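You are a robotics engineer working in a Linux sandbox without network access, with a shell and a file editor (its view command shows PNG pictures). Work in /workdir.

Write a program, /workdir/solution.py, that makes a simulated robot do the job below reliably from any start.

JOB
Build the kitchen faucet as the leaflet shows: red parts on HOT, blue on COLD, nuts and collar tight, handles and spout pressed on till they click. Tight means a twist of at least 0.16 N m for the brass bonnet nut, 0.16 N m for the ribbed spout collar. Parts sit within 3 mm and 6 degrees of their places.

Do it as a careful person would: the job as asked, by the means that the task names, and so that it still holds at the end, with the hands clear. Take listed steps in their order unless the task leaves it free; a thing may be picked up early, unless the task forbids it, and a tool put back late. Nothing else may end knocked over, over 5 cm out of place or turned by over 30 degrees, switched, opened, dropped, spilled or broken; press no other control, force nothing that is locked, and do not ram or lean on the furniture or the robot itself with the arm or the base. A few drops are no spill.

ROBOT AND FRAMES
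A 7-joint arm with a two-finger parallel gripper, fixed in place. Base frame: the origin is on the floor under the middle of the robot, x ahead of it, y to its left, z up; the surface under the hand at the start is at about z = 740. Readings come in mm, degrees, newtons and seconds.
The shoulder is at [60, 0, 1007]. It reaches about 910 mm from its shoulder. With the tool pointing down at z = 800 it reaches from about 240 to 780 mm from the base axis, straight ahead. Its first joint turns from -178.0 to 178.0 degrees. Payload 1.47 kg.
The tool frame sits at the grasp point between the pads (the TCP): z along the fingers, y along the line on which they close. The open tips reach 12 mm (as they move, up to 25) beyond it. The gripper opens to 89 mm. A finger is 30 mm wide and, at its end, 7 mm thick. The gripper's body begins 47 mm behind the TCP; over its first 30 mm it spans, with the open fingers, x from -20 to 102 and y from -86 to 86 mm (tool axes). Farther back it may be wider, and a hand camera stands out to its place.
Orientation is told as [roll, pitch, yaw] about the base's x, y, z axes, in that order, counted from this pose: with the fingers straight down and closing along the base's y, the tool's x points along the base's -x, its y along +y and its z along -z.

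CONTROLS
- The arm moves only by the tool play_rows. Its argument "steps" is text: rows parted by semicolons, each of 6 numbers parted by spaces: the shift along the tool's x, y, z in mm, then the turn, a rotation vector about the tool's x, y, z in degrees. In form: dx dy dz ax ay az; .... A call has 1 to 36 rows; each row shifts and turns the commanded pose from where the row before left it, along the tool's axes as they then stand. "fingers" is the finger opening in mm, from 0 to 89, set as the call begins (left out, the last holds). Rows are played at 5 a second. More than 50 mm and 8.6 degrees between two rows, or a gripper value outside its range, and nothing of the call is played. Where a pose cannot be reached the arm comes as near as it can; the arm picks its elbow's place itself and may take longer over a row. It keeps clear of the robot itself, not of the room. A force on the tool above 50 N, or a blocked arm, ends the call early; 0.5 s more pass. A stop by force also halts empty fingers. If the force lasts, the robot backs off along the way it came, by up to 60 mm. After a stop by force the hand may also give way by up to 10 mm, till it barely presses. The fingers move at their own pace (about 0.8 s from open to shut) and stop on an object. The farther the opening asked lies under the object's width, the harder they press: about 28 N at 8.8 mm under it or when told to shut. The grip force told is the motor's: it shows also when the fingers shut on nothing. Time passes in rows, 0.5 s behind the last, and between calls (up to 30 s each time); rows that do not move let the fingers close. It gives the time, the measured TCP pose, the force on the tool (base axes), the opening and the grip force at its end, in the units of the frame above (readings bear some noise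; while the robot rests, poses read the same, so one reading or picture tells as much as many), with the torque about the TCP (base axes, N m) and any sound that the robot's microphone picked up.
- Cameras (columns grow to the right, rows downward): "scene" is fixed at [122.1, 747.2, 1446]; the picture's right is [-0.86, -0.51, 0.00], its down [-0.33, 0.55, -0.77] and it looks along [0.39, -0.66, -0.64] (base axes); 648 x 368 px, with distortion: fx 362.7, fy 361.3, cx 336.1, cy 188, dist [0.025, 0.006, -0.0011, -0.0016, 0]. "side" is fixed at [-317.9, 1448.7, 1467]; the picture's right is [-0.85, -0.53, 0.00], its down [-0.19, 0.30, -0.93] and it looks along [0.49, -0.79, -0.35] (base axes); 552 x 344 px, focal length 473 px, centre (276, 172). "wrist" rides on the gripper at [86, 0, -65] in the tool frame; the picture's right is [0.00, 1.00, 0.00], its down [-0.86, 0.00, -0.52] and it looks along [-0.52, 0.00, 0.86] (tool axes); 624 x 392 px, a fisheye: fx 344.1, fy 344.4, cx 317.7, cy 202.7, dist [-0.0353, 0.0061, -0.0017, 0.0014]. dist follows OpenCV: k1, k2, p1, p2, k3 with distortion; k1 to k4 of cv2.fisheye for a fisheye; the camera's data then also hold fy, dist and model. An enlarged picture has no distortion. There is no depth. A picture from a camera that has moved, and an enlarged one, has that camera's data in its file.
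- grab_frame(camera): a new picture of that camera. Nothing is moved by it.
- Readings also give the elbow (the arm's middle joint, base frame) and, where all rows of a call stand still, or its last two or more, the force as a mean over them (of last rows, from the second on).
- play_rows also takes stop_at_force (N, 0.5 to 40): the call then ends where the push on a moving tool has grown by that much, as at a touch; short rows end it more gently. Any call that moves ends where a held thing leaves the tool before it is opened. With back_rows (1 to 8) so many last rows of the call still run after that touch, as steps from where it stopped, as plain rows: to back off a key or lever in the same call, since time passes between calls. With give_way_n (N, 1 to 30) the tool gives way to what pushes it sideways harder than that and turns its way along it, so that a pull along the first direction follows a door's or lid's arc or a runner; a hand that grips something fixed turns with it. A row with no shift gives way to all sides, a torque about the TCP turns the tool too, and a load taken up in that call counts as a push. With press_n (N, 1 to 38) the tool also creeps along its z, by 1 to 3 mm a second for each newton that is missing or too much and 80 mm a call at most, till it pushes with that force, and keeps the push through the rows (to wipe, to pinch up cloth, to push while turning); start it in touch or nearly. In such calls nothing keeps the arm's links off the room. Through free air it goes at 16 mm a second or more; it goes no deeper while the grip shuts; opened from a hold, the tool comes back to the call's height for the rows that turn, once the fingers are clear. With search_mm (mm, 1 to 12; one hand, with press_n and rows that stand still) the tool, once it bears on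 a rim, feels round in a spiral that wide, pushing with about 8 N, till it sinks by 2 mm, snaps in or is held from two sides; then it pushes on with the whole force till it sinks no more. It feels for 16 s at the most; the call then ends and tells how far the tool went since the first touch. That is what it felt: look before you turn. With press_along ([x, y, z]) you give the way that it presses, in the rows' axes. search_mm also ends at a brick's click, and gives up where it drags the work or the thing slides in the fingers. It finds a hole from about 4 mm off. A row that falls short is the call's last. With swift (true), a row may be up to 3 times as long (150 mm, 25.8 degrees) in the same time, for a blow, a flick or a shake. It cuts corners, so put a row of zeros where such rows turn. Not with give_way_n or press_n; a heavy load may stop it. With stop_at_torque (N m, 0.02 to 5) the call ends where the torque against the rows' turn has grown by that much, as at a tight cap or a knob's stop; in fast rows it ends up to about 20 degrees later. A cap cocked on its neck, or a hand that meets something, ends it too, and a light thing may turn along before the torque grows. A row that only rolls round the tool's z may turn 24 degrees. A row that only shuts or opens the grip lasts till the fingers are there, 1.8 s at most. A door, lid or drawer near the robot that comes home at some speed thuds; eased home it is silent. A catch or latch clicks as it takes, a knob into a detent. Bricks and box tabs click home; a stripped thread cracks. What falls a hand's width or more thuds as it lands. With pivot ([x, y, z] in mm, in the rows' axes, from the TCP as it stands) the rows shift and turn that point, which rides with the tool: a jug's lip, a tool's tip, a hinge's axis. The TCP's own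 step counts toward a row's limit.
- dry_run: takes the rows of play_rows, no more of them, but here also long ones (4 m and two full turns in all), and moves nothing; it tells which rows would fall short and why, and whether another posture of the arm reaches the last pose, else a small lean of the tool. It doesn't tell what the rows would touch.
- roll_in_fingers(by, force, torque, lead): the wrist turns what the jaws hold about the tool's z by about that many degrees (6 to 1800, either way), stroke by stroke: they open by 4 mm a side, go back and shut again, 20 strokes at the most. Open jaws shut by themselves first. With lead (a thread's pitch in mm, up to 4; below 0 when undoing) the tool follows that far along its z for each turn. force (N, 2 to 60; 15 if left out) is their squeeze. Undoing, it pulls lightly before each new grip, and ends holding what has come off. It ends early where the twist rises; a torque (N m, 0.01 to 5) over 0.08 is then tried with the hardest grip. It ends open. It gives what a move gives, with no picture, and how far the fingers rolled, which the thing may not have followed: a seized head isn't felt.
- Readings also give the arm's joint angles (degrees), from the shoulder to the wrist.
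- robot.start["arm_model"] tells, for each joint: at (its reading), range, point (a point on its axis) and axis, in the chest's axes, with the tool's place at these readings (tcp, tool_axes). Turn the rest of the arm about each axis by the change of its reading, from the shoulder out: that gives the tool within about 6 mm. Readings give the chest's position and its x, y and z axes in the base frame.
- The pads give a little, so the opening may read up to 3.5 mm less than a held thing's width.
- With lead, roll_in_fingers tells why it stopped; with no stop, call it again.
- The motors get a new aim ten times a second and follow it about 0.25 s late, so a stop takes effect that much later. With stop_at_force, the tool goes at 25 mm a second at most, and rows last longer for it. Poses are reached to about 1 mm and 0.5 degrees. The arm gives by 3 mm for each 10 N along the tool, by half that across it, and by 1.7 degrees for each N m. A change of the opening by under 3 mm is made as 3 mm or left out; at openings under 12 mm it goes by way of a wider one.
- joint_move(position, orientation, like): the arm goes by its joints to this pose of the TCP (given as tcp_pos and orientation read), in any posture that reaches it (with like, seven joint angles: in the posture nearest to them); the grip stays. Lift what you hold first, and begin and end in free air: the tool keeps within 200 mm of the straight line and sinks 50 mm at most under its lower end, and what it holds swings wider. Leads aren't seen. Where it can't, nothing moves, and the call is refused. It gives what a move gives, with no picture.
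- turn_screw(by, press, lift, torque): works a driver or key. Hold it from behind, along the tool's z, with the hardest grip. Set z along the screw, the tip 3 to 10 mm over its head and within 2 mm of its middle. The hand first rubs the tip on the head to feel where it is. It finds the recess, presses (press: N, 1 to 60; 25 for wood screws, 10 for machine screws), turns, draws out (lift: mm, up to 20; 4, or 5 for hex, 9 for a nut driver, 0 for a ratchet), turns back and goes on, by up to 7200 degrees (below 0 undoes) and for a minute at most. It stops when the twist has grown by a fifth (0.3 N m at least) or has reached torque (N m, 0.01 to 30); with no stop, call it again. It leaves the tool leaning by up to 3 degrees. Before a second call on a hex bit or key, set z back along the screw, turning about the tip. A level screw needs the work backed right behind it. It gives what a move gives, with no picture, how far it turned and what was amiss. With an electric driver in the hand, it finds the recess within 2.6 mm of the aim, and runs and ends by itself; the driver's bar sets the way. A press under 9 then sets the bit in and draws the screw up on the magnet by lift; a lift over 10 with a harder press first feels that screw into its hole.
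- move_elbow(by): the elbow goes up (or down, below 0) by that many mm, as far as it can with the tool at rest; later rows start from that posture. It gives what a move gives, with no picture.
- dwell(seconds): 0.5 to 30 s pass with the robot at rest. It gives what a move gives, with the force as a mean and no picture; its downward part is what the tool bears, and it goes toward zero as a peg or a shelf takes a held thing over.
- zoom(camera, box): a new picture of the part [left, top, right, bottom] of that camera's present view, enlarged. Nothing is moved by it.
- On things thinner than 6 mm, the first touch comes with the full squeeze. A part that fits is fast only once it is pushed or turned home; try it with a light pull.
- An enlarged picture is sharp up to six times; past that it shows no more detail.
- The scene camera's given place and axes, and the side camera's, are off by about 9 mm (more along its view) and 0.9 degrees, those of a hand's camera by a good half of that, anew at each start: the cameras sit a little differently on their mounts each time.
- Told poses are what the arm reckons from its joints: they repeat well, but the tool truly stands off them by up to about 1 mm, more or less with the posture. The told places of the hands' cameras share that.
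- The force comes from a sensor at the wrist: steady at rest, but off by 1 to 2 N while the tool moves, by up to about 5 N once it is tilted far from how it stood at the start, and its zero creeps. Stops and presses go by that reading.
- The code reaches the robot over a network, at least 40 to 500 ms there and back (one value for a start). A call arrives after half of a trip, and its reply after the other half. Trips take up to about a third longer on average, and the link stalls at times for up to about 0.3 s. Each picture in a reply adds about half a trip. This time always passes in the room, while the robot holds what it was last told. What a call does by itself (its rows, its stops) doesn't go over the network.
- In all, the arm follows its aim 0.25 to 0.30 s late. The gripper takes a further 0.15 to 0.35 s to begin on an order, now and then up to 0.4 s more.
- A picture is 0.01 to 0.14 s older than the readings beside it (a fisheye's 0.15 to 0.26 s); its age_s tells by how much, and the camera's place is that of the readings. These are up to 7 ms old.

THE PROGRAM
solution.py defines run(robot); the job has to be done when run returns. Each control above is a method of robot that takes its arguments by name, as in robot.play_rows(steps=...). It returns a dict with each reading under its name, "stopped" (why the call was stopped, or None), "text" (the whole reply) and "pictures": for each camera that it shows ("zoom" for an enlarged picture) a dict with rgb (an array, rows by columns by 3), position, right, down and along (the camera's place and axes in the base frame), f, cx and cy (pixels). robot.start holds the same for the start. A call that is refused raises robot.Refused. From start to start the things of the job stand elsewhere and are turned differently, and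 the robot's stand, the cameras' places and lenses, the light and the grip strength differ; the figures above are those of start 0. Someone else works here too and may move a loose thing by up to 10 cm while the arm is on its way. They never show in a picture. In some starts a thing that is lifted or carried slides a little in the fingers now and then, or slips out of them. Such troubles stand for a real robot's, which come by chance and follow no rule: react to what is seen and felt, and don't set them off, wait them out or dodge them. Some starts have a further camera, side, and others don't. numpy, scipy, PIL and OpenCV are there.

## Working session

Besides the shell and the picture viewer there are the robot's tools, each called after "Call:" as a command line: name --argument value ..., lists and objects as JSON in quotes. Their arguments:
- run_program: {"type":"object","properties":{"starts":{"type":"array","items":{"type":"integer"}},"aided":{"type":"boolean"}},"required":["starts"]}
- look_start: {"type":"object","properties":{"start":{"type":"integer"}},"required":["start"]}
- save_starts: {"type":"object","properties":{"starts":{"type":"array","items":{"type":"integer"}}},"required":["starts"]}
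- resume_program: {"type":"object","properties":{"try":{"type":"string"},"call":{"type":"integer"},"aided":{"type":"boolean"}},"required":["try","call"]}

Start 0 reads:
clock: 0.0
tcp_pos: [439.5, -179.6, 1134.1]
orientation: [0.0, 0.0, -0.1]
ft_force: [0.0, 0.0, 0.0]
moment: [0.0, 0.0, 0.0]
finger_gap: 88.7
finger_force: 0.1
joint angles: [-50.7, -10.9, 22.1, 100.1, 4.1, 89.9, 151.1]
elbow: [71.0, 17.9, 1304.0]
chest position: [0.1, 0.0, 1007.0]
chest axes: [[1.0, -0.0004, 0.0], [0.0004, 1.0, 0.0], [0.0, 0.0, 1.0]]
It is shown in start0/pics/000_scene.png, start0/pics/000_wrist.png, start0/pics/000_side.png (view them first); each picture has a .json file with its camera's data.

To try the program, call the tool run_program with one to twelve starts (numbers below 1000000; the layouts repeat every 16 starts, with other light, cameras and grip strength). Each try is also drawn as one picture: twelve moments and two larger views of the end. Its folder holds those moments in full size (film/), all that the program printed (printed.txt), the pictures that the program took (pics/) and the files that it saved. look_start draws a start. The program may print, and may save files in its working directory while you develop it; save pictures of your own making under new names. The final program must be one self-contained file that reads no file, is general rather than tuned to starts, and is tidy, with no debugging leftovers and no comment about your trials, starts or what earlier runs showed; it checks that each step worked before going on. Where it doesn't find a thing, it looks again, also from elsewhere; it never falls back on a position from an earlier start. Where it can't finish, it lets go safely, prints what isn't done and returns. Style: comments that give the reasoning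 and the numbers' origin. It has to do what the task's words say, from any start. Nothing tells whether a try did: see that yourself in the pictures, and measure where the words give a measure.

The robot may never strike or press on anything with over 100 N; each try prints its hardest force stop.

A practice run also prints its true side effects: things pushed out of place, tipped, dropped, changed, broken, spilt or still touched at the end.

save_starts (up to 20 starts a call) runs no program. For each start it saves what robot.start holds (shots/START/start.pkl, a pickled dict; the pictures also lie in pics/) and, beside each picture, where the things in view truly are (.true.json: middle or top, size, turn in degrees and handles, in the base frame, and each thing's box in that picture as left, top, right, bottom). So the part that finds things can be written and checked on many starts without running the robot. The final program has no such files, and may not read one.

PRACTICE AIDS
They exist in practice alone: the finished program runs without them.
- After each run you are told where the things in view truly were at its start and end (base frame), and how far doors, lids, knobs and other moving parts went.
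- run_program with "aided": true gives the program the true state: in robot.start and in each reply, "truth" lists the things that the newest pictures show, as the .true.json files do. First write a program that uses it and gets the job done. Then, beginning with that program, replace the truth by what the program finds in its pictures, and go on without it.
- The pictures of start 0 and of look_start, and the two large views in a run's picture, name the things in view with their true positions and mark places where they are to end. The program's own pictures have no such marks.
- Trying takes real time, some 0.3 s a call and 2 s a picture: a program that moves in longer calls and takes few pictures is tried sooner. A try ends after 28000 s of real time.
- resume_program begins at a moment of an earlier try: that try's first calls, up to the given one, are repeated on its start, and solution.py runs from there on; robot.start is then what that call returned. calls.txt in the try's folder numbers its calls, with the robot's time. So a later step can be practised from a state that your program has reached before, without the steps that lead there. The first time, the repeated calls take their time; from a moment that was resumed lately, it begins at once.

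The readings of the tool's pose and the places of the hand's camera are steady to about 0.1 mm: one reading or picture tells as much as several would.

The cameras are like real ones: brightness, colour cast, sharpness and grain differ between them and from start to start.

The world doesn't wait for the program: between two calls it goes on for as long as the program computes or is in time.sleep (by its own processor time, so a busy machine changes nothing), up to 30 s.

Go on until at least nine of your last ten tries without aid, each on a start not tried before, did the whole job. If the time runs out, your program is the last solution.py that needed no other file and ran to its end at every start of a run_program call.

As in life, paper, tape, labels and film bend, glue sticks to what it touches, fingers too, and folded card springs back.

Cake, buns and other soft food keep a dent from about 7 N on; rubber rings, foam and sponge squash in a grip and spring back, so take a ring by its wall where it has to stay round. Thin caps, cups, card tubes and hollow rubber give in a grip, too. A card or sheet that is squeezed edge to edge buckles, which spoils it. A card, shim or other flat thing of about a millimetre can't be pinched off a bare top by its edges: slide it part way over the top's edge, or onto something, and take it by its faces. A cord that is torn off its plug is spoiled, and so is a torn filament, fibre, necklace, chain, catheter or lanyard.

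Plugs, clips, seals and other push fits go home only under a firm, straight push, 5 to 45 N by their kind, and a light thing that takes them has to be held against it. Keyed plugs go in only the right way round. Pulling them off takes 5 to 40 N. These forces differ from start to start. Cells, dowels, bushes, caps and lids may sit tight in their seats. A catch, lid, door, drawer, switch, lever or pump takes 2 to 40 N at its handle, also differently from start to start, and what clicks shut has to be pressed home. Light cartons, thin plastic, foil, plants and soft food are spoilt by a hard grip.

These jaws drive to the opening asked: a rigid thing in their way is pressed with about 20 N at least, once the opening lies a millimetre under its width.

```bash
cd /workdir; ls -laR . | head -50; cat start0/pics/*.json; nproc; free -g; python3 -c "import cv2, scipy, numpy; print(cv2.__version__, scipy.__version__, numpy.__version__)"; pip list 2>/dev/null
```

```text
.:
total 16
drwxr-xr-x  4 agent agent 4096 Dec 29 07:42 .
drwxr-xr-x 22 root  root  4096 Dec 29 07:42 ..
drwxr-xr-x  2 agent agent 4096 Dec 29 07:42 pics
drwxr-xr-x  3 agent agent 4096 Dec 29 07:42 start0

./pics:
total 8
drwxr-xr-x 2 agent agent 4096 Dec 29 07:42 .
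drwxr-xr-x 4 agent agent 4096 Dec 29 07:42 ..

./start0:
total 12
drwxr-xr-x 3 agent agent 4096 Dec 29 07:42 .
drwxr-xr-x 4 agent agent 4096 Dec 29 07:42 ..
drwxr-xr-x 2 agent agent 4096 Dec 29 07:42 pics

./start0/pics:
total 1092
drwxr-xr-x 2 agent agent   4096 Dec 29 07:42 .
drwxr-xr-x 3 agent agent   4096 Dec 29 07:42 ..
-rw-r--r-- 1 agent agent    273 Jan  1  1970 000_scene.json
-rw-r--r-- 1 agent agent 391226 Jan  1  1970 000_scene.png
-rw-r--r-- 1 agent agent    199 Jan  1  1970 000_side.json
-rw-r--r-- 1 agent agent 366014 Jan  1  1970 000_side.png
-rw-r--r-- 1 agent agent    272 Jan  1  1970 000_wrist.json
-rw-r--r-- 1 agent agent 334065 Jan  1  1970 000_wrist.png
{"position": [122.1, 747.2, 1446.0], "right": [-0.8573, -0.5149, 0.0], "down": [-0.3315, 0.552, -0.7651], "along": [0.3939, -0.6559, -0.6439], "f": 362.7, "cx": 336.1, "cy": 188.0, "fy": 361.3, "dist": [0.025, 0.006, -0.0011, -0.0016, 0], "model": "radial", "age_s": 0.036}{"position": [-317.9, 1448.7, 1467.0], "right": [-0.8486, -0.5291, 0.0], "down": [-0.1877, 0.3011, -0.9349], "along": [0.4947, -0.7934, -0.3548], "f": 472.6, "cx": 276.0, "cy": 172.0, "age_s": 0.029}{"position": [351.7, -179.4, 1199.8], "right": [0.0012, 1.0, 0.0002], "down": [0.8552, -0.0011, 0.5183], "along": [0.5183, -0.0004, -0.8552], "f": 344.1, "cx": 317.7, "cy": 202.7, "fy": 344.4, "dist": [-0.0353, 0.0061, -0.0017, 0.0014], "model": "fisheye", "age_s": 0.228}2
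               total        used        free      shared  buff/cache   available
Mem:               3           0           3           0           0           3
Swap:              0           0           0
4.12.0 1.16.1 2.3.5
```

View /workdir/start0/pics/000_scene.png

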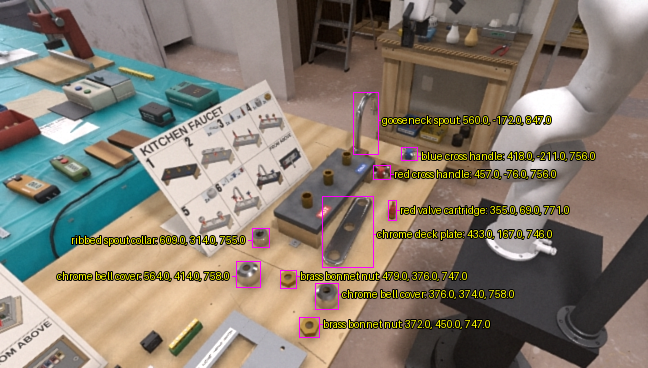

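View /workdir/start0/pics/000_wrist.png

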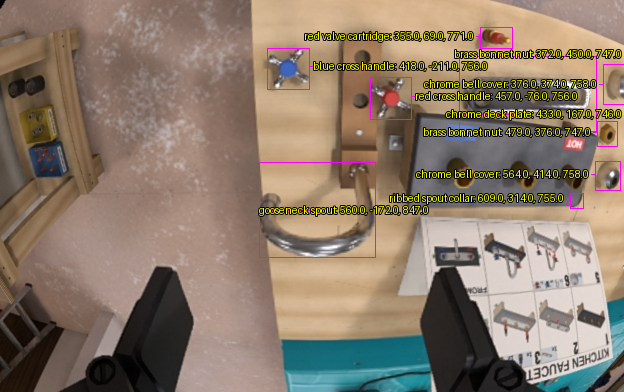

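View /workdir/start0/pics/000_side.png

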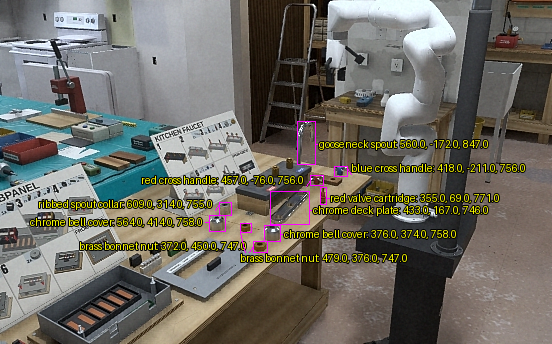

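Call:
save_starts --starts '[0,1,2,3,4,5,6,7,8,9,10,11,12,13,14,15]'

```text
shots/0: start.pkl, pics/000_scene.true.json, pics/000_wrist.true.json, pics/000_side.true.json
shots/1: start.pkl, pics/000_scene.true.json, pics/000_wrist.true.json, pics/000_side.true.json
shots/2: start.pkl, pics/000_scene.true.json, pics/000_wrist.true.json, pics/000_side.true.json
shots/3: start.pkl, pics/000_scene.true.json, pics/000_wrist.true.json, pics/000_side.true.json
shots/4: start.pkl, pics/000_scene.true.json, pics/000_wrist.true.json, pics/000_side.true.json
shots/5: start.pkl, pics/000_scene.true.json, pics/000_wrist.true.json, pics/000_side.true.json
shots/6: start.pkl, pics/000_scene.true.json, pics/000_wrist.true.json, pics/000_side.true.json
shots/7: start.pkl, pics/000_scene.true.json, pics/000_wrist.true.json, pics/000_side.true.json
shots/8: start.pkl, pics/000_scene.true.json, pics/000_wrist.true.json, pics/000_side.true.json
shots/9: start.pkl, pics/000_scene.true.json, pics/000_wrist.true.json, pics/000_side.true.json
shots/10: start.pkl, pics/000_scene.true.json, pics/000_wrist.true.json, pics/000_side.true.json
shots/11: start.pkl, pics/000_scene.true.json, pics/000_wrist.true.json, pics/000_side.true.json
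shots/12: start.pkl, pics/000_scene.true.json, pics/000_wrist.true.json, pics/000_side.true.json
shots/13: start.pkl, pics/000_scene.true.json, pics/000_wrist.true.json, pics/000_side.true.json
shots/14: start.pkl, pics/000_scene.true.json, pics/000_wrist.true.json, pics/000_side.true.json
shots/15: start.pkl, pics/000_scene.true.json, pics/000_wrist.true.json, pics/000_side.true.json
```

```bash
cd /workdir; ls shots/0/pics; for f in shots/0/pics/*.true.json; do echo $f; cat $f; echo; done; python3 -c "
import pickle
d=pickle.load(open('shots/0/start.pkl','rb'))
for k,v in d.items():
    if k=='pictures':
        for c,p in v.items(): print(c,{a:(b if a!='rgb' else b.shape) for a,b in p.items()})
    else: print(k,':',v)
"
```

```text
000_scene.json
000_scene.png
000_scene.true.json
000_side.json
000_side.png
000_side.true.json
000_wrist.json
000_wrist.png
000_wrist.true.json
shots/0/pics/000_scene.true.json
{"time_s": 0.0, "things": [{"name": "chrome deck plate", "centre": [433.0, 167.0, 746.0], "size": [256.0, 56.0, 12.0], "yaw": -82.0, "tilt": 0, "foot_top_z": [740.0, 752.0], "box": [322, 196, 373, 267]}, {"name": "red valve cartridge", "centre": [355.0, 69.0, 771.0], "size": [20.0, 20.0, 62.0], "yaw": -26.0, "tilt": 0, "foot_top_z": [740.0, 802.0], "box": [388, 200, 396, 220]}, {"name": "chrome bell cover", "centre": [376.0, 374.0, 758.0], "size": [49.0, 49.0, 36.0], "yaw": -144.0, "tilt": 0, "foot_top_z": [740.0, 776.0], "box": [315, 283, 338, 309]}, {"name": "chrome bell cover", "centre": [564.0, 414.0, 758.0], "size": [49.0, 49.0, 36.0], "yaw": -172.0, "tilt": 0, "foot_top_z": [740.0, 776.0], "box": [236, 261, 260, 287]}, {"name": "brass bonnet nut", "centre": [372.0, 450.0, 747.0], "size": [34.0, 39.0, 15.0], "yaw": -173.0, "tilt": 0, "foot_top_z": [740.0, 755.0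], "box": [299, 317, 319, 337]}, {"name": "brass bonnet nut", "centre": [479.0, 376.0, 747.0], "size": [34.0, 39.0, 15.0], "yaw": 36.0, "tilt": 0, "foot_top_z": [740.0, 755.0], "box": [280, 270, 296, 288]}, {"name": "red cross handle", "centre": [457.0, -76.0, 756.0], "size": [58.0, 58.0, 33.0], "yaw": -117.0, "tilt": 0, "foot_top_z": [740.0, 773.0], "box": [373, 165, 390, 179]}, {"name": "blue cross handle", "centre": [418.0, -211.0, 756.0], "size": [58.0, 58.0, 33.0], "yaw": 146.0, "tilt": 0, "foot_top_z": [740.0, 773.0], "box": [401, 147, 417, 160]}, {"name": "ribbed spout collar", "centre": [609.0, 314.0, 755.0], "size": [37.0, 38.0, 30.0], "yaw": -47.0, "tilt": 0, "foot_top_z": [740.0, 770.0], "box": [252, 228, 269, 247]}, {"name": "gooseneck spout", "centre": [560.0, -172.0, 847.0], "size": [27.0, 135.0, 216.0], "yaw": 0.0, "tilt": 2, "foot_top_z": [737.0, 957.0], "box": [353, 92, 378, 154]}]}
shots/0/pics/000_side.true.json
{"time_s": 0.0, "things": [{"name": "chrome deck plate", "centre": [433.0, 167.0, 746.0], "size": [256.0, 56.0, 12.0], "yaw": -82.0, "tilt": 0, "foot_top_z": [740.0, 752.0], "box": [270, 191, 309, 224]}, {"name": "red valve cartridge", "centre": [355.0, 69.0, 771.0], "size": [20.0, 20.0, 62.0], "yaw": -26.0, "tilt": 0, "foot_top_z": [740.0, 802.0], "box": [320, 187, 326, 204]}, {"name": "chrome bell cover", "centre": [376.0, 374.0, 758.0], "size": [49.0, 49.0, 36.0], "yaw": -144.0, "tilt": 0, "foot_top_z": [740.0, 776.0], "box": [264, 225, 280, 241]}, {"name": "chrome bell cover", "centre": [564.0, 414.0, 758.0], "size": [49.0, 49.0, 36.0], "yaw": -172.0, "tilt": 0, "foot_top_z": [740.0, 776.0], "box": [209, 215, 225, 231]}, {"name": "brass bonnet nut", "centre": [372.0, 450.0, 747.0], "size": [34.0, 39.0, 15.0], "yaw": -173.0, "tilt": 0, "foot_top_z":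 [740.0, 755.0], "box": [253, 241, 267, 252]}, {"name": "brass bonnet nut", "centre": [479.0, 376.0, 747.0], "size": [34.0, 39.0, 15.0], "yaw": 36.0, "tilt": 0, "foot_top_z": [740.0, 755.0], "box": [240, 223, 251, 232]}, {"name": "red cross handle", "centre": [457.0, -76.0, 756.0], "size": [58.0, 58.0, 33.0], "yaw": -117.0, "tilt": 0, "foot_top_z": [740.0, 773.0], "box": [310, 175, 323, 185]}, {"name": "blue cross handle", "centre": [418.0, -211.0, 756.0], "size": [58.0, 58.0, 33.0], "yaw": 146.0, "tilt": 0, "foot_top_z": [740.0, 773.0], "box": [334, 166, 347, 176]}, {"name": "ribbed spout collar", "centre": [609.0, 314.0, 755.0], "size": [37.0, 38.0, 30.0], "yaw": -47.0, "tilt": 0, "foot_top_z": [740.0, 770.0], "box": [219, 202, 231, 215]}, {"name": "gooseneck spout", "centre": [560.0, -172.0, 847.0], "size": [27.0, 135.0, 216.0], "yaw": 0.0, "tilt": 2, "foot_top_z": [737.0, 957.0], "box": [297, 121, 315, 164]}]}
shots/0/pics/000_wrist.true.json
{"time_s": 0.0, "things": [{"name": "chrome deck plate", "centre": [433.0, 167.0, 746.0], "size": [256.0, 56.0, 12.0], "yaw": -82.0, "tilt": 0, "foot_top_z": [740.0, 752.0], "box": [459, 56, 596, 131]}, {"name": "red valve cartridge", "centre": [355.0, 69.0, 771.0], "size": [20.0, 20.0, 62.0], "yaw": -26.0, "tilt": 0, "foot_top_z": [740.0, 802.0], "box": [480, 27, 512, 48]}, {"name": "chrome bell cover", "centre": [376.0, 374.0, 758.0], "size": [49.0, 49.0, 36.0], "yaw": -144.0, "tilt": 0, "foot_top_z": [740.0, 776.0], "box": [603, 64, 637, 104]}, {"name": "chrome bell cover", "centre": [564.0, 414.0, 758.0], "size": [49.0, 49.0, 36.0], "yaw": -172.0, "tilt": 0, "foot_top_z": [740.0, 776.0], "box": [595, 161, 620, 190]}, {"name": "brass bonnet nut", "centre": [372.0, 450.0, 747.0], "size": [34.0, 39.0, 15.0], "yaw": -173.0, "tilt":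 0, "foot_top_z": [740.0, 755.0], "box": [629, 75, 649, 101]}, {"name": "brass bonnet nut", "centre": [479.0, 376.0, 747.0], "size": [34.0, 39.0, 15.0], "yaw": 36.0, "tilt": 0, "foot_top_z": [740.0, 755.0], "box": [597, 121, 617, 146]}, {"name": "red cross handle", "centre": [457.0, -76.0, 756.0], "size": [58.0, 58.0, 33.0], "yaw": -117.0, "tilt": 0, "foot_top_z": [740.0, 773.0], "box": [370, 77, 411, 119]}, {"name": "blue cross handle", "centre": [418.0, -211.0, 756.0], "size": [58.0, 58.0, 33.0], "yaw": 146.0, "tilt": 0, "foot_top_z": [740.0, 773.0], "box": [267, 48, 309, 89]}, {"name": "ribbed spout collar", "centre": [609.0, 314.0, 755.0], "size": [37.0, 38.0, 30.0], "yaw": -47.0, "tilt": 0, "foot_top_z": [740.0, 770.0], "box": [570, 193, 583, 208]}, {"name": "gooseneck spout", "centre": [560.0, -172.0, 847.0], "size": [27.0, 135.0, 216.0], "yaw": 0.0, "tilt": 2, "foot_top_z": [737.0, 957.0], "box": [259, 162, 375, 257]}]}
stopped : None
text : clock: 0.0
tcp_pos: [439.5, -179.6, 1134.1]
orientation: [0.0, 0.0, -0.1]
ft_force: [0.0, 0.0, 0.0]
moment: [0.0, 0.0, 0.0]
finger_gap: 88.7
finger_force: 0.1
joint angles: [-50.7, -10.9, 22.1, 100.1, 4.1, 89.9, 151.1]
elbow: [71.0, 17.9, 1304.0]
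chest position: [0.1, 0.0, 1007.0]
chest axes: [[1.0, -0.0004, 0.0], [0.0004, 1.0, 0.0], [0.0, 0.0, 1.0]]
clock : 0.0
tcp_pos : [439.5, -179.6, 1134.1]
orientation : [0.0, 0.0, -0.1]
ft_force : [0.0, 0.0, 0.0]
moment : [0.0, 0.0, 0.0]
finger_gap : 88.7
finger_force : 0.1
joint angles : [-50.7, -10.9, 22.1, 100.1, 4.1, 89.9, 151.1]
elbow : [71.0, 17.9, 1304.0]
chest position : [0.1, 0.0, 1007.0]
chest axes : [[1.0, -0.0004, 0.0], [0.0004, 1.0, 0.0], [0.0, 0.0, 1.0]]
scene {'position': array([ 122.1,  747.2, 1446. ]), 'right': array([-0.8573, -0.5149,  0.    ]), 'down': array([-0.3315,  0.552 , -0.7651]), 'along': array([ 0.3939, -0.6559, -0.6439]), 'f': 362.7, 'cx': 336.1, 'cy': 188.0, 'fy': 361.3, 'dist': array([ 0.025 ,  0.006 , -0.0011, -0.0016,  0.    ]), 'model': 'radial', 'age_s': 0.036, 'rgb': (368, 648, 3)}
wrist {'position': array([ 351.7, -179.4, 1199.8]), 'right': array([1.2e-03, 1.0e+00, 2.0e-04]), 'down': array([ 0.8552, -0.0011,  0.5183]), 'along': array([ 5.183e-01, -4.000e-04, -8.552e-01]), 'f': 344.1, 'cx': 317.7, 'cy': 202.7, 'fy': 344.4, 'dist': array([-0.0353,  0.0061, -0.0017,  0.0014]), 'model': 'fisheye', 'age_s': 0.228, 'rgb': (392, 624, 3)}
side {'position': array([-317.9, 1448.7, 1467. ]), 'right': array([-0.8486, -0.5291,  0.    ]), 'down': array([-0.1877,  0.3011, -0.9349]), 'along': array([ 0.4947, -0.7934, -0.3548]), 'f': 472.6, 'cx': 276.0, 'cy': 172.0, 'age_s': 0.029, 'rgb': (344, 552, 3)}
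arm_model : {'at': [-50.67, -10.85, 22.08, 100.13, 4.07, 89.93, 151.11], 'range': [[-175.0, 175.0], [-116.0, 118.0], [-175.0, 175.0], [-3.0, 181.0], [-175.0, 175.0], [-95.0, 178.0], [-175.0, 175.0]], 'point': [[60.0, 0.0, 0.0], [60.0, 0.0, 0.0], [25.0, 42.7, 287.8], [70.6, 18.2, 296.9], [373.0, -142.8, 373.9], [373.0, -142.8, 373.9], [439.5, -179.6, 276.9]], 'axis': [[0.0, 0.0, 1.0], [0.7735, 0.6338, 0.0], [-0.1194, 0.1457, 0.9821], [0.4828, 0.8729, -0.0708], [0.8751, -0.484, -0.001], [0.484, 0.8751, 0.0003], [0.0004, 0.0001, -1.0]], 'slides': [False, False, False, False, False, False, False], 'tcp': [439.6, -179.5, 127.1], 'tool_axes': [[-1.0, 0.0009, -0.0004], [0.0009, 1.0, 0.0001], [0.0004, 0.0001, -1.0]]}
```

```bash
cd /workdir; cat > /tmp/ls.py <<'E'
import json,glob,pickle
for s in range(16):
    d=pickle.load(open(f'shots/{s}/start.pkl','rb'))
    print('START',s,d['tcp_pos'],d['orientation'],d['joint angles'],d['chest position'],list(d['pictures']))
    seen={}
    for f in glob.glob(f'shots/{s}/pics/*.true.json'):
        for t in json.load(open(f))['things']:
            seen[(t['name'],tuple(t['centre']))]=t
    for k,t in sorted(seen.items()):
        print('   ',t['name'],t['centre'],t['size'],t['yaw'],t['tilt'],t['foot_top_z'],{a:b for a,b in t.items() if a not in('name','centre','size','yaw','tilt','foot_top_z','box')})
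E
python3 /tmp/ls.py
python3 - <<'E'
from PIL import Image
for cam in ['scene','wrist']:
  for part in range(2):
    ims=[Image.open(f'/workdir/shots/{s}/pics/000_{cam}.png') for s in range(part*8,part*8+8)]
    w,h=ims[0].size
    M=Image.new('RGB',(w*3,h*3))
    for i,im in enumerate(ims): M.paste(im,((i%3)*w,(i//3)*h))
    M.save(f'/tmp/m_{cam}{part}.png')
E
```

```text
START 0 [439.5, -179.6, 1134.1] [0.0, 0.0, -0.1] [-50.7, -10.9, 22.1, 100.1, 4.1, 89.9, 151.1] [0.1, 0.0, 1007.0] ['scene', 'wrist', 'side']
    blue cross handle [418.0, -211.0, 756.0] [58.0, 58.0, 33.0] 146.0 0 [740.0, 773.0] {}
    brass bonnet nut [372.0, 450.0, 747.0] [34.0, 39.0, 15.0] -173.0 0 [740.0, 755.0] {}
    brass bonnet nut [479.0, 376.0, 747.0] [34.0, 39.0, 15.0] 36.0 0 [740.0, 755.0] {}
    chrome bell cover [376.0, 374.0, 758.0] [49.0, 49.0, 36.0] -144.0 0 [740.0, 776.0] {}
    chrome bell cover [564.0, 414.0, 758.0] [49.0, 49.0, 36.0] -172.0 0 [740.0, 776.0] {}
    chrome deck plate [433.0, 167.0, 746.0] [256.0, 56.0, 12.0] -82.0 0 [740.0, 752.0] {}
    gooseneck spout [560.0, -172.0, 847.0] [27.0, 135.0, 216.0] 0.0 2 [737.0, 957.0] {}
    red cross handle [457.0, -76.0, 756.0] [58.0, 58.0, 33.0] -117.0 0 [740.0, 773.0] {}
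    red valve cartridge [355.0, 69.0, 771.0] [20.0, 20.0, 62.0] -26.0 0 [740.0, 802.0] {}
    ribbed spout collar [609.0, 314.0, 755.0] [37.0, 38.0, 30.0] -47.0 0 [740.0, 770.0] {}
START 1 [365.7, 389.2, 1105.8] [0.1, 0.0, -0.2] [51.4, 3.8, 0.5, 89.6, 0.0, 86.5, -127.9] [-0.0, -0.0, 1007.0] ['scene', 'wrist', 'side']
    blue cross handle [452.0, -189.0, 756.0] [58.0, 58.0, 33.0] 180.0 0 [740.0, 773.0] {}
    blue valve cartridge [353.0, -57.0, 771.0] [20.0, 20.0, 62.0] -41.0 0 [740.0, 802.0] {}
    brass bonnet nut [273.0, 456.0, 747.0] [34.0, 39.0, 15.0] 19.0 0 [740.0, 755.0] {}
    brass bonnet nut [584.0, 334.0, 747.0] [34.0, 39.0, 15.0] 41.0 0 [740.0, 755.0] {}
    chrome bell cover [347.0, 407.0, 758.0] [49.0, 49.0, 36.0] -123.0 0 [740.0, 776.0] {}
    chrome bell cover [579.0, 471.0, 758.0] [49.0, 49.0, 36.0] -77.0 0 [740.0, 776.0] {}
    chrome deck plate [307.0, 155.0, 746.0] [256.0, 56.0, 12.0] -95.0 0 [740.0, 752.0] {}
    gooseneck spout [510.0, -172.0, 847.0] [27.0, 135.0, 216.0] 0.0 2 [737.0, 957.0] {}
    green ground bar [520.0, 590.0, 755.0] [70.0, 14.0, 30.0] -90.0 0 [740.0, 770.0] {}
    red cross handle [357.0, -187.0, 756.0] [58.0, 58.0, 33.0] -145.0 0 [740.0, 773.0] {}
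    red valve cartridge [563.0, 53.0, 771.0] [20.0, 20.0, 62.0] -147.0 0 [740.0, 802.0] {}
    ribbed spout collar [511.0, 405.0, 755.0] [37.0, 38.0, 30.0] -100.0 0 [740.0, 770.0] {}
    steel panel cover [385.0, 617.0, 764.0] [236.0, 186.0, 24.0] -90.0 0 [752.0, 776.0] {}
START 2 [367.0, 136.4, 1082.7] [0.0, 0.0, 0.0] [68.0, -34.2, -31.7, 123.3, -17.2, 86.9, -138.1] [0.1, 0.1, 1007.1] ['scene', 'wrist', 'side']
    blue cross handle [601.0, 381.0, 756.0] [58.0, 58.0, 33.0] 127.0 0 [740.0, 773.0] {}
    blue valve cartridge [298.0, 335.0, 771.0] [20.0, 20.0, 62.0] -17.0 0 [740.0, 802.0] {}
    brass bonnet nut [116.0, 605.0, 747.0] [34.0, 39.0, 15.0] -79.0 0 [740.0, 755.0] {}
    brass bonnet nut [330.0, 534.0, 747.0] [34.0, 39.0, 15.0] -121.0 0 [740.0, 755.0] {}
    chrome bell cover [7.0, 466.0, 758.0] [49.0, 49.0, 36.0] -99.0 0 [740.0, 776.0] {}
    chrome bell cover [173.0, 750.0, 758.0] [49.0, 49.0, 36.0] 157.0 0 [740.0, 776.0] {}
    chrome deck plate [241.0, 280.0, 746.0] [256.0, 56.0, 12.0] 131.0 0 [740.0, 752.0] {}
    gooseneck spout [553.0, 239.0, 847.0] [27.0, 135.0, 216.0] 45.0 2 [737.0, 957.0] {}
    red cross handle [485.0, 143.0, 756.0] [58.0, 58.0, 33.0] 164.0 0 [740.0, 773.0] {}
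    red valve cartridge [501.0, 350.0, 771.0] [20.0, 20.0, 62.0] 39.0 0 [740.0, 802.0] {}
    ribbed spout collar [123.0, 453.0, 755.0] [37.0, 38.0, 30.0] -129.0 0 [740.0, 770.0] {}
START 3 [363.9, -187.3, 1146.9] [0.0, 0.0, 0.0] [-37.2, -21.3, 4.2, 108.3, 1.5, 92.9, 146.8] [-0.1, 0.0, 1007.1] ['scene', 'wrist', 'side']
    blue cross handle [297.0, -529.0, 756.0] [58.0, 58.0, 33.0] -118.0 0 [740.0, 773.0] {}
    blue valve cartridge [368.0, -452.0, 771.0] [20.0, 20.0, 62.0] -87.0 0 [740.0, 802.0] {}
    brass bonnet nut [771.0, -160.0, 747.0] [34.0, 39.0, 15.0] 147.0 0 [740.0, 755.0] {}
    brass bonnet nut [881.0, -274.0, 747.0] [34.0, 39.0, 15.0] 130.0 0 [740.0, 755.0] {}
    chrome bell cover [568.0, -191.0, 758.0] [49.0, 49.0, 36.0] 34.0 0 [740.0, 776.0] {}
    chrome bell cover [689.0, -88.0, 758.0] [49.0, 49.0, 36.0] -1.0 0 [740.0, 776.0] {}
    chrome deck plate [410.0, -289.0, 746.0] [256.0, 56.0, 12.0] -127.0 0 [740.0, 752.0] {}
    gooseneck spout [345.0, -588.0, 847.0] [27.0, 135.0, 216.0] -45.0 2 [737.0, 957.0] {}
    red cross handle [204.0, -472.0, 756.0] [58.0, 58.0, 33.0] -13.0 0 [740.0, 773.0] {}
    red valve cartridge [460.0, -668.0, 771.0] [20.0, 20.0, 62.0] -45.0 0 [740.0, 802.0] {}
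    ribbed spout collar [716.0, -288.0, 755.0] [37.0, 38.0, 30.0] 2.0 0 [740.0, 770.0] {}
START 4 [29.9, 514.6, 1070.7] [0.0, 0.0, 0.1] [93.1, 7.2, 0.2, 91.2, 0.0, 81.5, -86.7] [0.1, 0.0, 1007.0] ['scene', 'wrist', 'side']
    blue cross handle [467.0, 179.0, 756.0] [58.0, 58.0, 33.0] 83.0 0 [740.0, 773.0] {}
    blue valve cartridge [364.0, 273.0, 771.0] [20.0, 20.0, 62.0] 60.0 0 [740.0, 802.0] {}
    brass bonnet nut [205.0, 734.0, 747.0] [34.0, 39.0, 15.0] 37.0 0 [740.0, 755.0] {}
    brass bonnet nut [316.0, 572.0, 747.0] [34.0, 39.0, 15.0] -49.0 0 [740.0, 755.0] {}
    chrome bell cover [58.0, 486.0, 758.0] [49.0, 49.0, 36.0] -18.0 0 [740.0, 776.0] {}
    chrome bell cover [117.0, 655.0, 758.0] [49.0, 49.0, 36.0] -55.0 0 [740.0, 776.0] {}
    chrome deck plate [192.0, 367.0, 746.0] [256.0, 56.0, 12.0] -22.0 0 [740.0, 752.0] {}
    gooseneck spout [517.0, 275.0, 847.0] [27.0, 135.0, 216.0] 45.0 2 [737.0, 957.0] {}
    green ground bar [-14.0, 820.0, 755.0] [70.0, 14.0, 30.0] -45.0 0 [740.0, 770.0] {}
    red cross handle [293.0, 201.0, 756.0] [58.0, 58.0, 33.0] 87.0 0 [740.0, 773.0] {}
    red valve cartridge [514.0, 415.0, 771.0] [20.0, 20.0, 62.0] -47.0 0 [740.0, 802.0] {}
    ribbed spout collar [42.0, 575.0, 755.0] [37.0, 38.0, 30.0] 128.0 0 [740.0, 770.0] {}
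    steel panel cover [-129.0, 744.0, 764.0] [236.0, 186.0, 24.0] -45.0 0 [752.0, 776.0] {}
START 5 [43.9, 456.0, 1132.1] [0.0, 0.0, 0.0] [90.5, -2.9, 1.4, 93.1, 0.1, 89.8, -88.1] [-0.1, 0.1, 1006.9] ['scene', 'wrist', 'side']
    blue cross handle [588.0, 104.0, 756.0] [58.0, 58.0, 33.0] 122.0 0 [740.0, 773.0] {}
    blue valve cartridge [277.0, 361.0, 771.0] [20.0, 20.0, 62.0] 104.0 0 [740.0, 802.0] {}
    brass bonnet nut [62.0, 492.0, 747.0] [34.0, 39.0, 15.0] 146.0 0 [740.0, 755.0] {}
    brass bonnet nut [104.0, 429.0, 747.0] [34.0, 39.0, 15.0] -41.0 0 [740.0, 755.0] {}
    chrome bell cover [167.0, 479.0, 758.0] [49.0, 49.0, 36.0] -39.0 0 [740.0, 776.0] {}
    chrome bell cover [270.0, 669.0, 758.0] [49.0, 49.0, 36.0] -164.0 0 [740.0, 776.0] {}
    chrome deck plate [215.0, 293.0, 746.0] [256.0, 56.0, 12.0] 133.0 0 [740.0, 752.0] {}
    gooseneck spout [624.0, 169.0, 847.0] [27.0, 135.0, 216.0] 45.0 2 [737.0, 957.0] {}
    red cross handle [446.0, 38.0, 756.0] [58.0, 58.0, 33.0] -21.0 0 [740.0, 773.0] {}
    red valve cartridge [409.0, 233.0, 771.0] [20.0, 20.0, 62.0] 27.0 0 [740.0, 802.0] {}
    ribbed spout collar [111.0, 528.0, 755.0] [37.0, 38.0, 30.0] 127.0 0 [740.0, 770.0] {}
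    steel panel cover [-23.0, 638.0, 764.0] [236.0, 186.0, 24.0] -45.0 0 [752.0, 776.0] {}
START 6 [352.9, 382.9, 1049.2] [0.0, 0.0, -0.1] [50.6, 0.4, 2.0, 102.9, 0.0, 76.6, -127.3] [0.1, -0.0, 1007.1] ['scene', 'wrist', 'side']
    blue cross handle [650.0, 414.0, 756.0] [58.0, 58.0, 33.0] 108.0 0 [740.0, 773.0] {}
    brass bonnet nut [135.0, 561.0, 747.0] [34.0, 39.0, 15.0] 178.0 0 [740.0, 755.0] {}
    brass bonnet nut [184.0, 796.0, 747.0] [34.0, 39.0, 15.0] -156.0 0 [740.0, 755.0] {}
    chrome bell cover [37.0, 588.0, 758.0] [49.0, 49.0, 36.0] -64.0 0 [740.0, 776.0] {}
    chrome bell cover [194.0, 637.0, 758.0] [49.0, 49.0, 36.0] -102.0 0 [740.0, 776.0] {}
    chrome deck plate [293.0, 424.0, 746.0] [256.0, 56.0, 12.0] -18.0 0 [740.0, 752.0] {}
    faucet leaflet [551.0, 716.0, 873.0] [420.0, 193.0, 265.0] -49.0 0 [740.0, 1005.0] {}
    gooseneck spout [624.0, 310.0, 847.0] [27.0, 135.0, 216.0] 45.0 2 [737.0, 957.0] {}
    red cross handle [564.0, 239.0, 756.0] [58.0, 58.0, 33.0] 175.0 0 [740.0, 773.0] {}
    red valve cartridge [410.0, 243.0, 771.0] [20.0, 20.0, 62.0] 175.0 0 [740.0, 802.0] {}
    ribbed spout collar [357.0, 650.0, 755.0] [37.0, 38.0, 30.0] -82.0 0 [740.0, 770.0] {}
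START 7 [411.7, -77.8, 1087.8] [0.0, 0.1, 0.1] [-94.7, -50.8, 50.5, 116.2, 37.3, 99.5, 129.7] [-0.1, -0.0, 1007.1] ['scene', 'wrist', 'side']
    blue cross handle [481.0, -253.0, 756.0] [58.0, 58.0, 33.0] -8.0 0 [740.0, 773.0] {}
    blue valve cartridge [659.0, -199.0, 771.0] [20.0, 20.0, 62.0] -45.0 0 [740.0, 802.0] {}
    brass bonnet nut [429.0, 271.0, 747.0] [34.0, 39.0, 15.0] 173.0 0 [740.0, 755.0] {}
    brass bonnet nut [481.0, 207.0, 747.0] [34.0, 39.0, 15.0] -143.0 0 [740.0, 755.0] {}
    chrome bell cover [449.0, 353.0, 758.0] [49.0, 49.0, 36.0] -97.0 0 [740.0, 776.0] {}
    chrome bell cover [586.0, 260.0, 758.0] [49.0, 49.0, 36.0] -56.0 0 [740.0, 776.0] {}
    chrome deck plate [439.0, 2.0, 746.0] [256.0, 56.0, 12.0] -91.0 0 [740.0, 752.0] {}
    gooseneck spout [560.0, -272.0, 847.0] [27.0, 135.0, 216.0] 0.0 2 [737.0, 957.0] {}
    red cross handle [357.0, -285.0, 756.0] [58.0, 58.0, 33.0] 147.0 0 [740.0, 773.0] {}
    red valve cartridge [705.0, -227.0, 771.0] [20.0, 20.0, 62.0] -52.0 0 [740.0, 802.0] {}
START 8 [387.8, 55.7, 1121.7] [0.2, 0.0, 0.0] [78.6, -44.4, -41.9, 115.1, -28.1, 99.5, -139.1] [-0.0, -0.2, 1007.1] ['scene', 'wrist', 'side']
    blue cross handle [608.0, 155.0, 756.0] [58.0, 58.0, 33.0] 99.0 0 [740.0, 773.0] {}
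    blue valve cartridge [472.0, 240.0, 771.0] [20.0, 20.0, 62.0] -60.0 0 [740.0, 802.0] {}
    brass bonnet nut [128.0, 466.0, 747.0] [34.0, 39.0, 15.0] 119.0 0 [740.0, 755.0] {}
    brass bonnet nut [419.0, 664.0, 747.0] [34.0, 39.0, 15.0] -32.0 0 [740.0, 755.0] {}
    chrome bell cover [228.0, 641.0, 758.0] [49.0, 49.0, 36.0] -149.0 0 [740.0, 776.0] {}
    chrome bell cover [246.0, 505.0, 758.0] [49.0, 49.0, 36.0] 150.0 0 [740.0, 776.0] {}
    chrome deck plate [277.0, 360.0, 746.0] [256.0, 56.0, 12.0] -46.0 0 [740.0, 752.0] {}
    gooseneck spout [659.0, 204.0, 847.0] [27.0, 135.0, 216.0] 45.0 2 [737.0, 957.0] {}
    red cross handle [520.0, 29.0, 756.0] [58.0, 58.0, 33.0] -147.0 0 [740.0, 773.0] {}
    red valve cartridge [521.0, 227.0, 771.0] [20.0, 20.0, 62.0] -147.0 0 [740.0, 802.0] {}
    ribbed spout collar [357.0, 610.0, 755.0] [37.0, 38.0, 30.0] 24.0 0 [740.0, 770.0] {}
START 9 [321.0, 332.9, 1153.0] [0.0, 0.0, 0.1] [51.3, -8.4, 0.5, 95.5, 0.1, 93.0, -128.3] [0.2, 0.0, 1007.1] ['scene', 'wrist', 'side']
    blue cross handle [644.0, 330.0, 756.0] [58.0, 58.0, 33.0] 6.0 0 [740.0, 773.0] {}
    blue valve cartridge [452.0, 107.0, 771.0] [20.0, 20.0, 62.0] -156.0 0 [740.0, 802.0] {}
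    brass bonnet nut [143.0, 582.0, 747.0] [34.0, 39.0, 15.0] -38.0 0 [740.0, 755.0] {}
    brass bonnet nut [484.0, 477.0, 747.0] [34.0, 39.0, 15.0] -169.0 0 [740.0, 755.0] {}
    chrome bell cover [151.0, 691.0, 758.0] [49.0, 49.0, 36.0] -1.0 0 [740.0, 776.0] {}
    chrome bell cover [200.0, 617.0, 758.0] [49.0, 49.0, 36.0] 135.0 0 [740.0, 776.0] {}
    chrome deck plate [283.0, 378.0, 746.0] [256.0, 56.0, 12.0] -35.0 0 [740.0, 752.0] {}
    gooseneck spout [588.0, 275.0, 847.0] [27.0, 135.0, 216.0] 45.0 2 [737.0, 957.0] {}
    red cross handle [497.0, 160.0, 756.0] [58.0, 58.0, 33.0] -81.0 0 [740.0, 773.0] {}
    red valve cartridge [331.0, 217.0, 771.0] [20.0, 20.0, 62.0] -160.0 0 [740.0, 802.0] {}
    ribbed spout collar [315.0, 632.0, 755.0] [37.0, 38.0, 30.0] -108.0 0 [740.0, 770.0] {}
START 10 [445.2, 88.5, 1136.9] [0.0, 0.0, -0.1] [87.9, -31.4, -52.9, 102.8, -24.7, 96.7, -143.6] [0.0, -0.1, 1006.9] ['scene', 'wrist', 'side']
    blue cross handle [605.0, 12.0, 756.0] [58.0, 58.0, 33.0] -12.0 0 [740.0, 773.0] {}
    blue valve cartridge [750.0, -68.0, 771.0] [20.0, 20.0, 62.0] 166.0 0 [740.0, 802.0] {}
    brass bonnet nut [308.0, 243.0, 747.0] [34.0, 39.0, 15.0] 175.0 0 [740.0, 755.0] {}
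    brass bonnet nut [562.0, 327.0, 747.0] [34.0, 39.0, 15.0] 101.0 0 [740.0, 755.0] {}
    chrome bell cover [256.0, 308.0, 758.0] [49.0, 49.0, 36.0] 93.0 0 [740.0, 776.0] {}
    chrome bell cover [449.0, 421.0, 758.0] [49.0, 49.0, 36.0] -166.0 0 [740.0, 776.0] {}
    chrome deck plate [455.0, 124.0, 746.0] [256.0, 56.0, 12.0] -24.0 0 [740.0, 752.0] {}
    gooseneck spout [800.0, -8.0, 847.0] [27.0, 135.0, 216.0] 45.0 2 [737.0, 957.0] {}
    red cross handle [691.0, -123.0, 756.0] [58.0, 58.0, 33.0] 19.0 0 [740.0, 773.0] {}
    red valve cartridge [755.0, 114.0, 771.0] [20.0, 20.0, 62.0] -104.0 0 [740.0, 802.0] {}
    ribbed spout collar [398.0, 366.0, 755.0] [37.0, 38.0, 30.0] 52.0 0 [740.0, 770.0] {}
START 11 [393.3, 361.3, 1079.3] [0.0, 0.0, -0.1] [47.2, 2.6, 0.2, 95.5, 0.0, 81.9, -132.6] [-0.0, -0.1, 1007.0] ['scene', 'wrist', 'side']
    blue cross handle [357.0, -10.0, 756.0] [58.0, 58.0, 33.0] -125.0 0 [740.0, 773.0] {}
    blue valve cartridge [694.0, -133.0, 771.0] [20.0, 20.0, 62.0] -164.0 0 [740.0, 802.0] {}
    brass bonnet nut [391.0, 462.0, 747.0] [34.0, 39.0, 15.0] -104.0 0 [740.0, 755.0] {}
    brass bonnet nut [635.0, 443.0, 747.0] [34.0, 39.0, 15.0] -43.0 0 [740.0, 755.0] {}
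    chrome bell cover [363.0, 388.0, 758.0] [49.0, 49.0, 36.0] 148.0 0 [740.0, 776.0] {}
    chrome bell cover [603.0, 523.0, 758.0] [49.0, 49.0, 36.0] 9.0 0 [740.0, 776.0] {}
    chrome deck plate [415.0, 186.0, 746.0] [256.0, 56.0, 12.0] -91.0 0 [740.0, 752.0] {}
    gooseneck spout [560.0, -122.0, 847.0] [27.0, 135.0, 216.0] 0.0 2 [737.0, 957.0] {}
    red cross handle [347.0, -141.0, 756.0] [58.0, 58.0, 33.0] -161.0 0 [740.0, 773.0] {}
    red valve cartridge [515.0, -146.0, 771.0] [20.0, 20.0, 62.0] -110.0 0 [740.0, 802.0] {}
    ribbed spout collar [566.0, 395.0, 755.0] [37.0, 38.0, 30.0] 140.0 0 [740.0, 770.0] {}
    steel panel cover [435.0, 667.0, 764.0] [236.0, 186.0, 24.0] -90.0 0 [752.0, 776.0] {}
START 12 [416.2, 334.8, 1075.1] [0.1, 0.0, 0.0] [41.5, 1.9, 1.8, 97.0, 0.0, 81.0, -136.7] [0.0, -0.1, 1006.8] ['scene', 'wrist', 'side']
    blue cross handle [542.0, 228.0, 756.0] [58.0, 58.0, 33.0] -52.0 0 [740.0, 773.0] {}
    blue valve cartridge [385.0, 191.0, 771.0] [20.0, 20.0, 62.0] -179.0 0 [740.0, 802.0] {}
    brass bonnet nut [163.0, 472.0, 747.0] [34.0, 39.0, 15.0] 127.0 0 [740.0, 755.0] {}
    brass bonnet nut [174.0, 632.0, 747.0] [34.0, 39.0, 15.0] -139.0 0 [740.0, 755.0] {}
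    chrome bell cover [111.0, 565.0, 758.0] [49.0, 49.0, 36.0] -169.0 0 [740.0, 776.0] {}
    chrome bell cover [216.0, 742.0, 758.0] [49.0, 49.0, 36.0] 107.0 0 [740.0, 776.0] {}
    chrome deck plate [315.0, 346.0, 746.0] [256.0, 56.0, 12.0] 139.0 0 [740.0, 752.0] {}
    faucet leaflet [494.0, 695.0, 873.0] [420.0, 193.0, 265.0] -46.0 0 [740.0, 1005.0] {}
    gooseneck spout [588.0, 274.0, 847.0] [27.0, 135.0, 216.0] 45.0 2 [737.0, 957.0] {}
    red cross handle [449.0, 162.0, 756.0] [58.0, 58.0, 33.0] -60.0 0 [740.0, 773.0] {}
    red valve cartridge [657.0, 455.0, 771.0] [20.0, 20.0, 62.0] -115.0 0 [740.0, 802.0] {}
    ribbed spout collar [54.0, 617.0, 755.0] [37.0, 38.0, 30.0] -81.0 0 [740.0, 770.0] {}
START 13 [435.7, -180.4, 1084.2] [0.0, -0.1, -0.1] [-37.5, -12.3, 10.5, 110.5, 2.2, 81.5, 152.4] [0.1, -0.0, 1006.9] ['scene', 'wrist', 'side']
    blue cross handle [591.0, -227.0, 756.0] [58.0, 58.0, 33.0] 28.0 0 [740.0, 773.0] {}
    blue valve cartridge [722.0, -166.0, 771.0] [20.0, 20.0, 62.0] 69.0 0 [740.0, 802.0] {}
    brass bonnet nut [544.0, 212.0, 747.0] [34.0, 39.0, 15.0] 85.0 0 [740.0, 755.0] {}
    brass bonnet nut [554.0, 388.0, 747.0] [34.0, 39.0, 15.0] -31.0 0 [740.0, 755.0] {}
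    chrome bell cover [470.0, 265.0, 758.0] [49.0, 49.0, 36.0] -42.0 0 [740.0, 776.0] {}
    chrome bell cover [702.0, 442.0, 758.0] [49.0, 49.0, 36.0] 143.0 0 [740.0, 776.0] {}
    chrome deck plate [509.0, 40.0, 746.0] [256.0, 56.0, 12.0] -117.0 0 [740.0, 752.0] {}
    gooseneck spout [660.0, -222.0, 847.0] [27.0, 135.0, 216.0] 0.0 2 [737.0, 957.0] {}
    red cross handle [486.0, -235.0, 756.0] [58.0, 58.0, 33.0] -90.0 0 [740.0, 773.0] {}
    red valve cartridge [426.0, -117.0, 771.0] [20.0, 20.0, 62.0] 117.0 0 [740.0, 802.0] {}
    ribbed spout collar [620.0, 306.0, 755.0] [37.0, 38.0, 30.0] 57.0 0 [740.0, 770.0] {}
START 14 [225.0, 451.3, 1112.2] [0.0, 0.0, 0.0] [69.3, 1.2, 0.6, 91.7, 0.0, 87.2, -110.1] [-0.0, -0.1, 1007.1] ['scene', 'wrist', 'side']
    blue cross handle [786.0, 347.0, 756.0] [58.0, 58.0, 33.0] 21.0 0 [740.0, 773.0] {}
    blue valve cartridge [449.0, 216.0, 771.0] [20.0, 20.0, 62.0] 174.0 0 [740.0, 802.0] {}
    brass bonnet nut [276.0, 641.0, 747.0] [34.0, 39.0, 15.0] 132.0 0 [740.0, 755.0] {}
    brass bonnet nut [298.0, 339.0, 747.0] [34.0, 39.0, 15.0] 167.0 0 [740.0, 755.0] {}
    chrome bell cover [163.0, 539.0, 758.0] [49.0, 49.0, 36.0] 119.0 0 [740.0, 776.0] {}
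    chrome bell cover [233.0, 471.0, 758.0] [49.0, 49.0, 36.0] 168.0 0 [740.0, 776.0] {}
    chrome deck plate [448.0, 312.0, 746.0] [256.0, 56.0, 12.0] 133.0 0 [740.0, 752.0] {}
    gooseneck spout [694.0, 239.0, 847.0] [27.0, 135.0, 216.0] 45.0 2 [737.0, 957.0] {}
    red cross handle [565.0, 121.0, 756.0] [58.0, 58.0, 33.0] -78.0 0 [740.0, 773.0] {}
    red valve cartridge [687.0, 141.0, 771.0] [20.0, 20.0, 62.0] -4.0 0 [740.0, 802.0] {}
    ribbed spout collar [309.0, 501.0, 755.0] [37.0, 38.0, 30.0] -68.0 0 [740.0, 770.0] {}
START 15 [428.4, 172.9, 1138.5] [0.0, 0.0, 0.0] [79.3, -18.4, -43.6, 101.4, -12.6, 92.1, -143.3] [-0.0, -0.0, 1006.9] ['scene', 'wrist', 'side']
    blue cross handle [536.0, -388.0, 756.0] [58.0, 58.0, 33.0] 49.0 0 [740.0, 773.0] {}
    blue valve cartridge [417.0, -131.0, 771.0] [20.0, 20.0, 62.0] 46.0 0 [740.0, 802.0] {}
    brass bonnet nut [538.0, 280.0, 747.0] [34.0, 39.0, 15.0] -1.0 0 [740.0, 755.0] {}
    brass bonnet nut [589.0, 215.0, 747.0] [34.0, 39.0, 15.0] 67.0 0 [740.0, 755.0] {}
    chrome bell cover [446.0, 207.0, 758.0] [49.0, 49.0, 36.0] 128.0 0 [740.0, 776.0] {}
    chrome bell cover [454.0, 301.0, 758.0] [49.0, 49.0, 36.0] -70.0 0 [740.0, 776.0] {}
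    chrome deck plate [487.0, -44.0, 746.0] [256.0, 56.0, 12.0] -85.0 0 [740.0, 752.0] {}
    gooseneck spout [610.0, -322.0, 847.0] [27.0, 135.0, 216.0] 0.0 2 [737.0, 957.0] {}
    red cross handle [676.0, -326.0, 756.0] [58.0, 58.0, 33.0] 165.0 0 [740.0, 773.0] {}
    red valve cartridge [496.0, -212.0, 771.0] [20.0, 20.0, 62.0] 99.0 0 [740.0, 802.0] {}
    ribbed spout collar [671.0, 88.0, 755.0] [37.0, 38.0, 30.0] -71.0 0 [740.0, 770.0] {}
```

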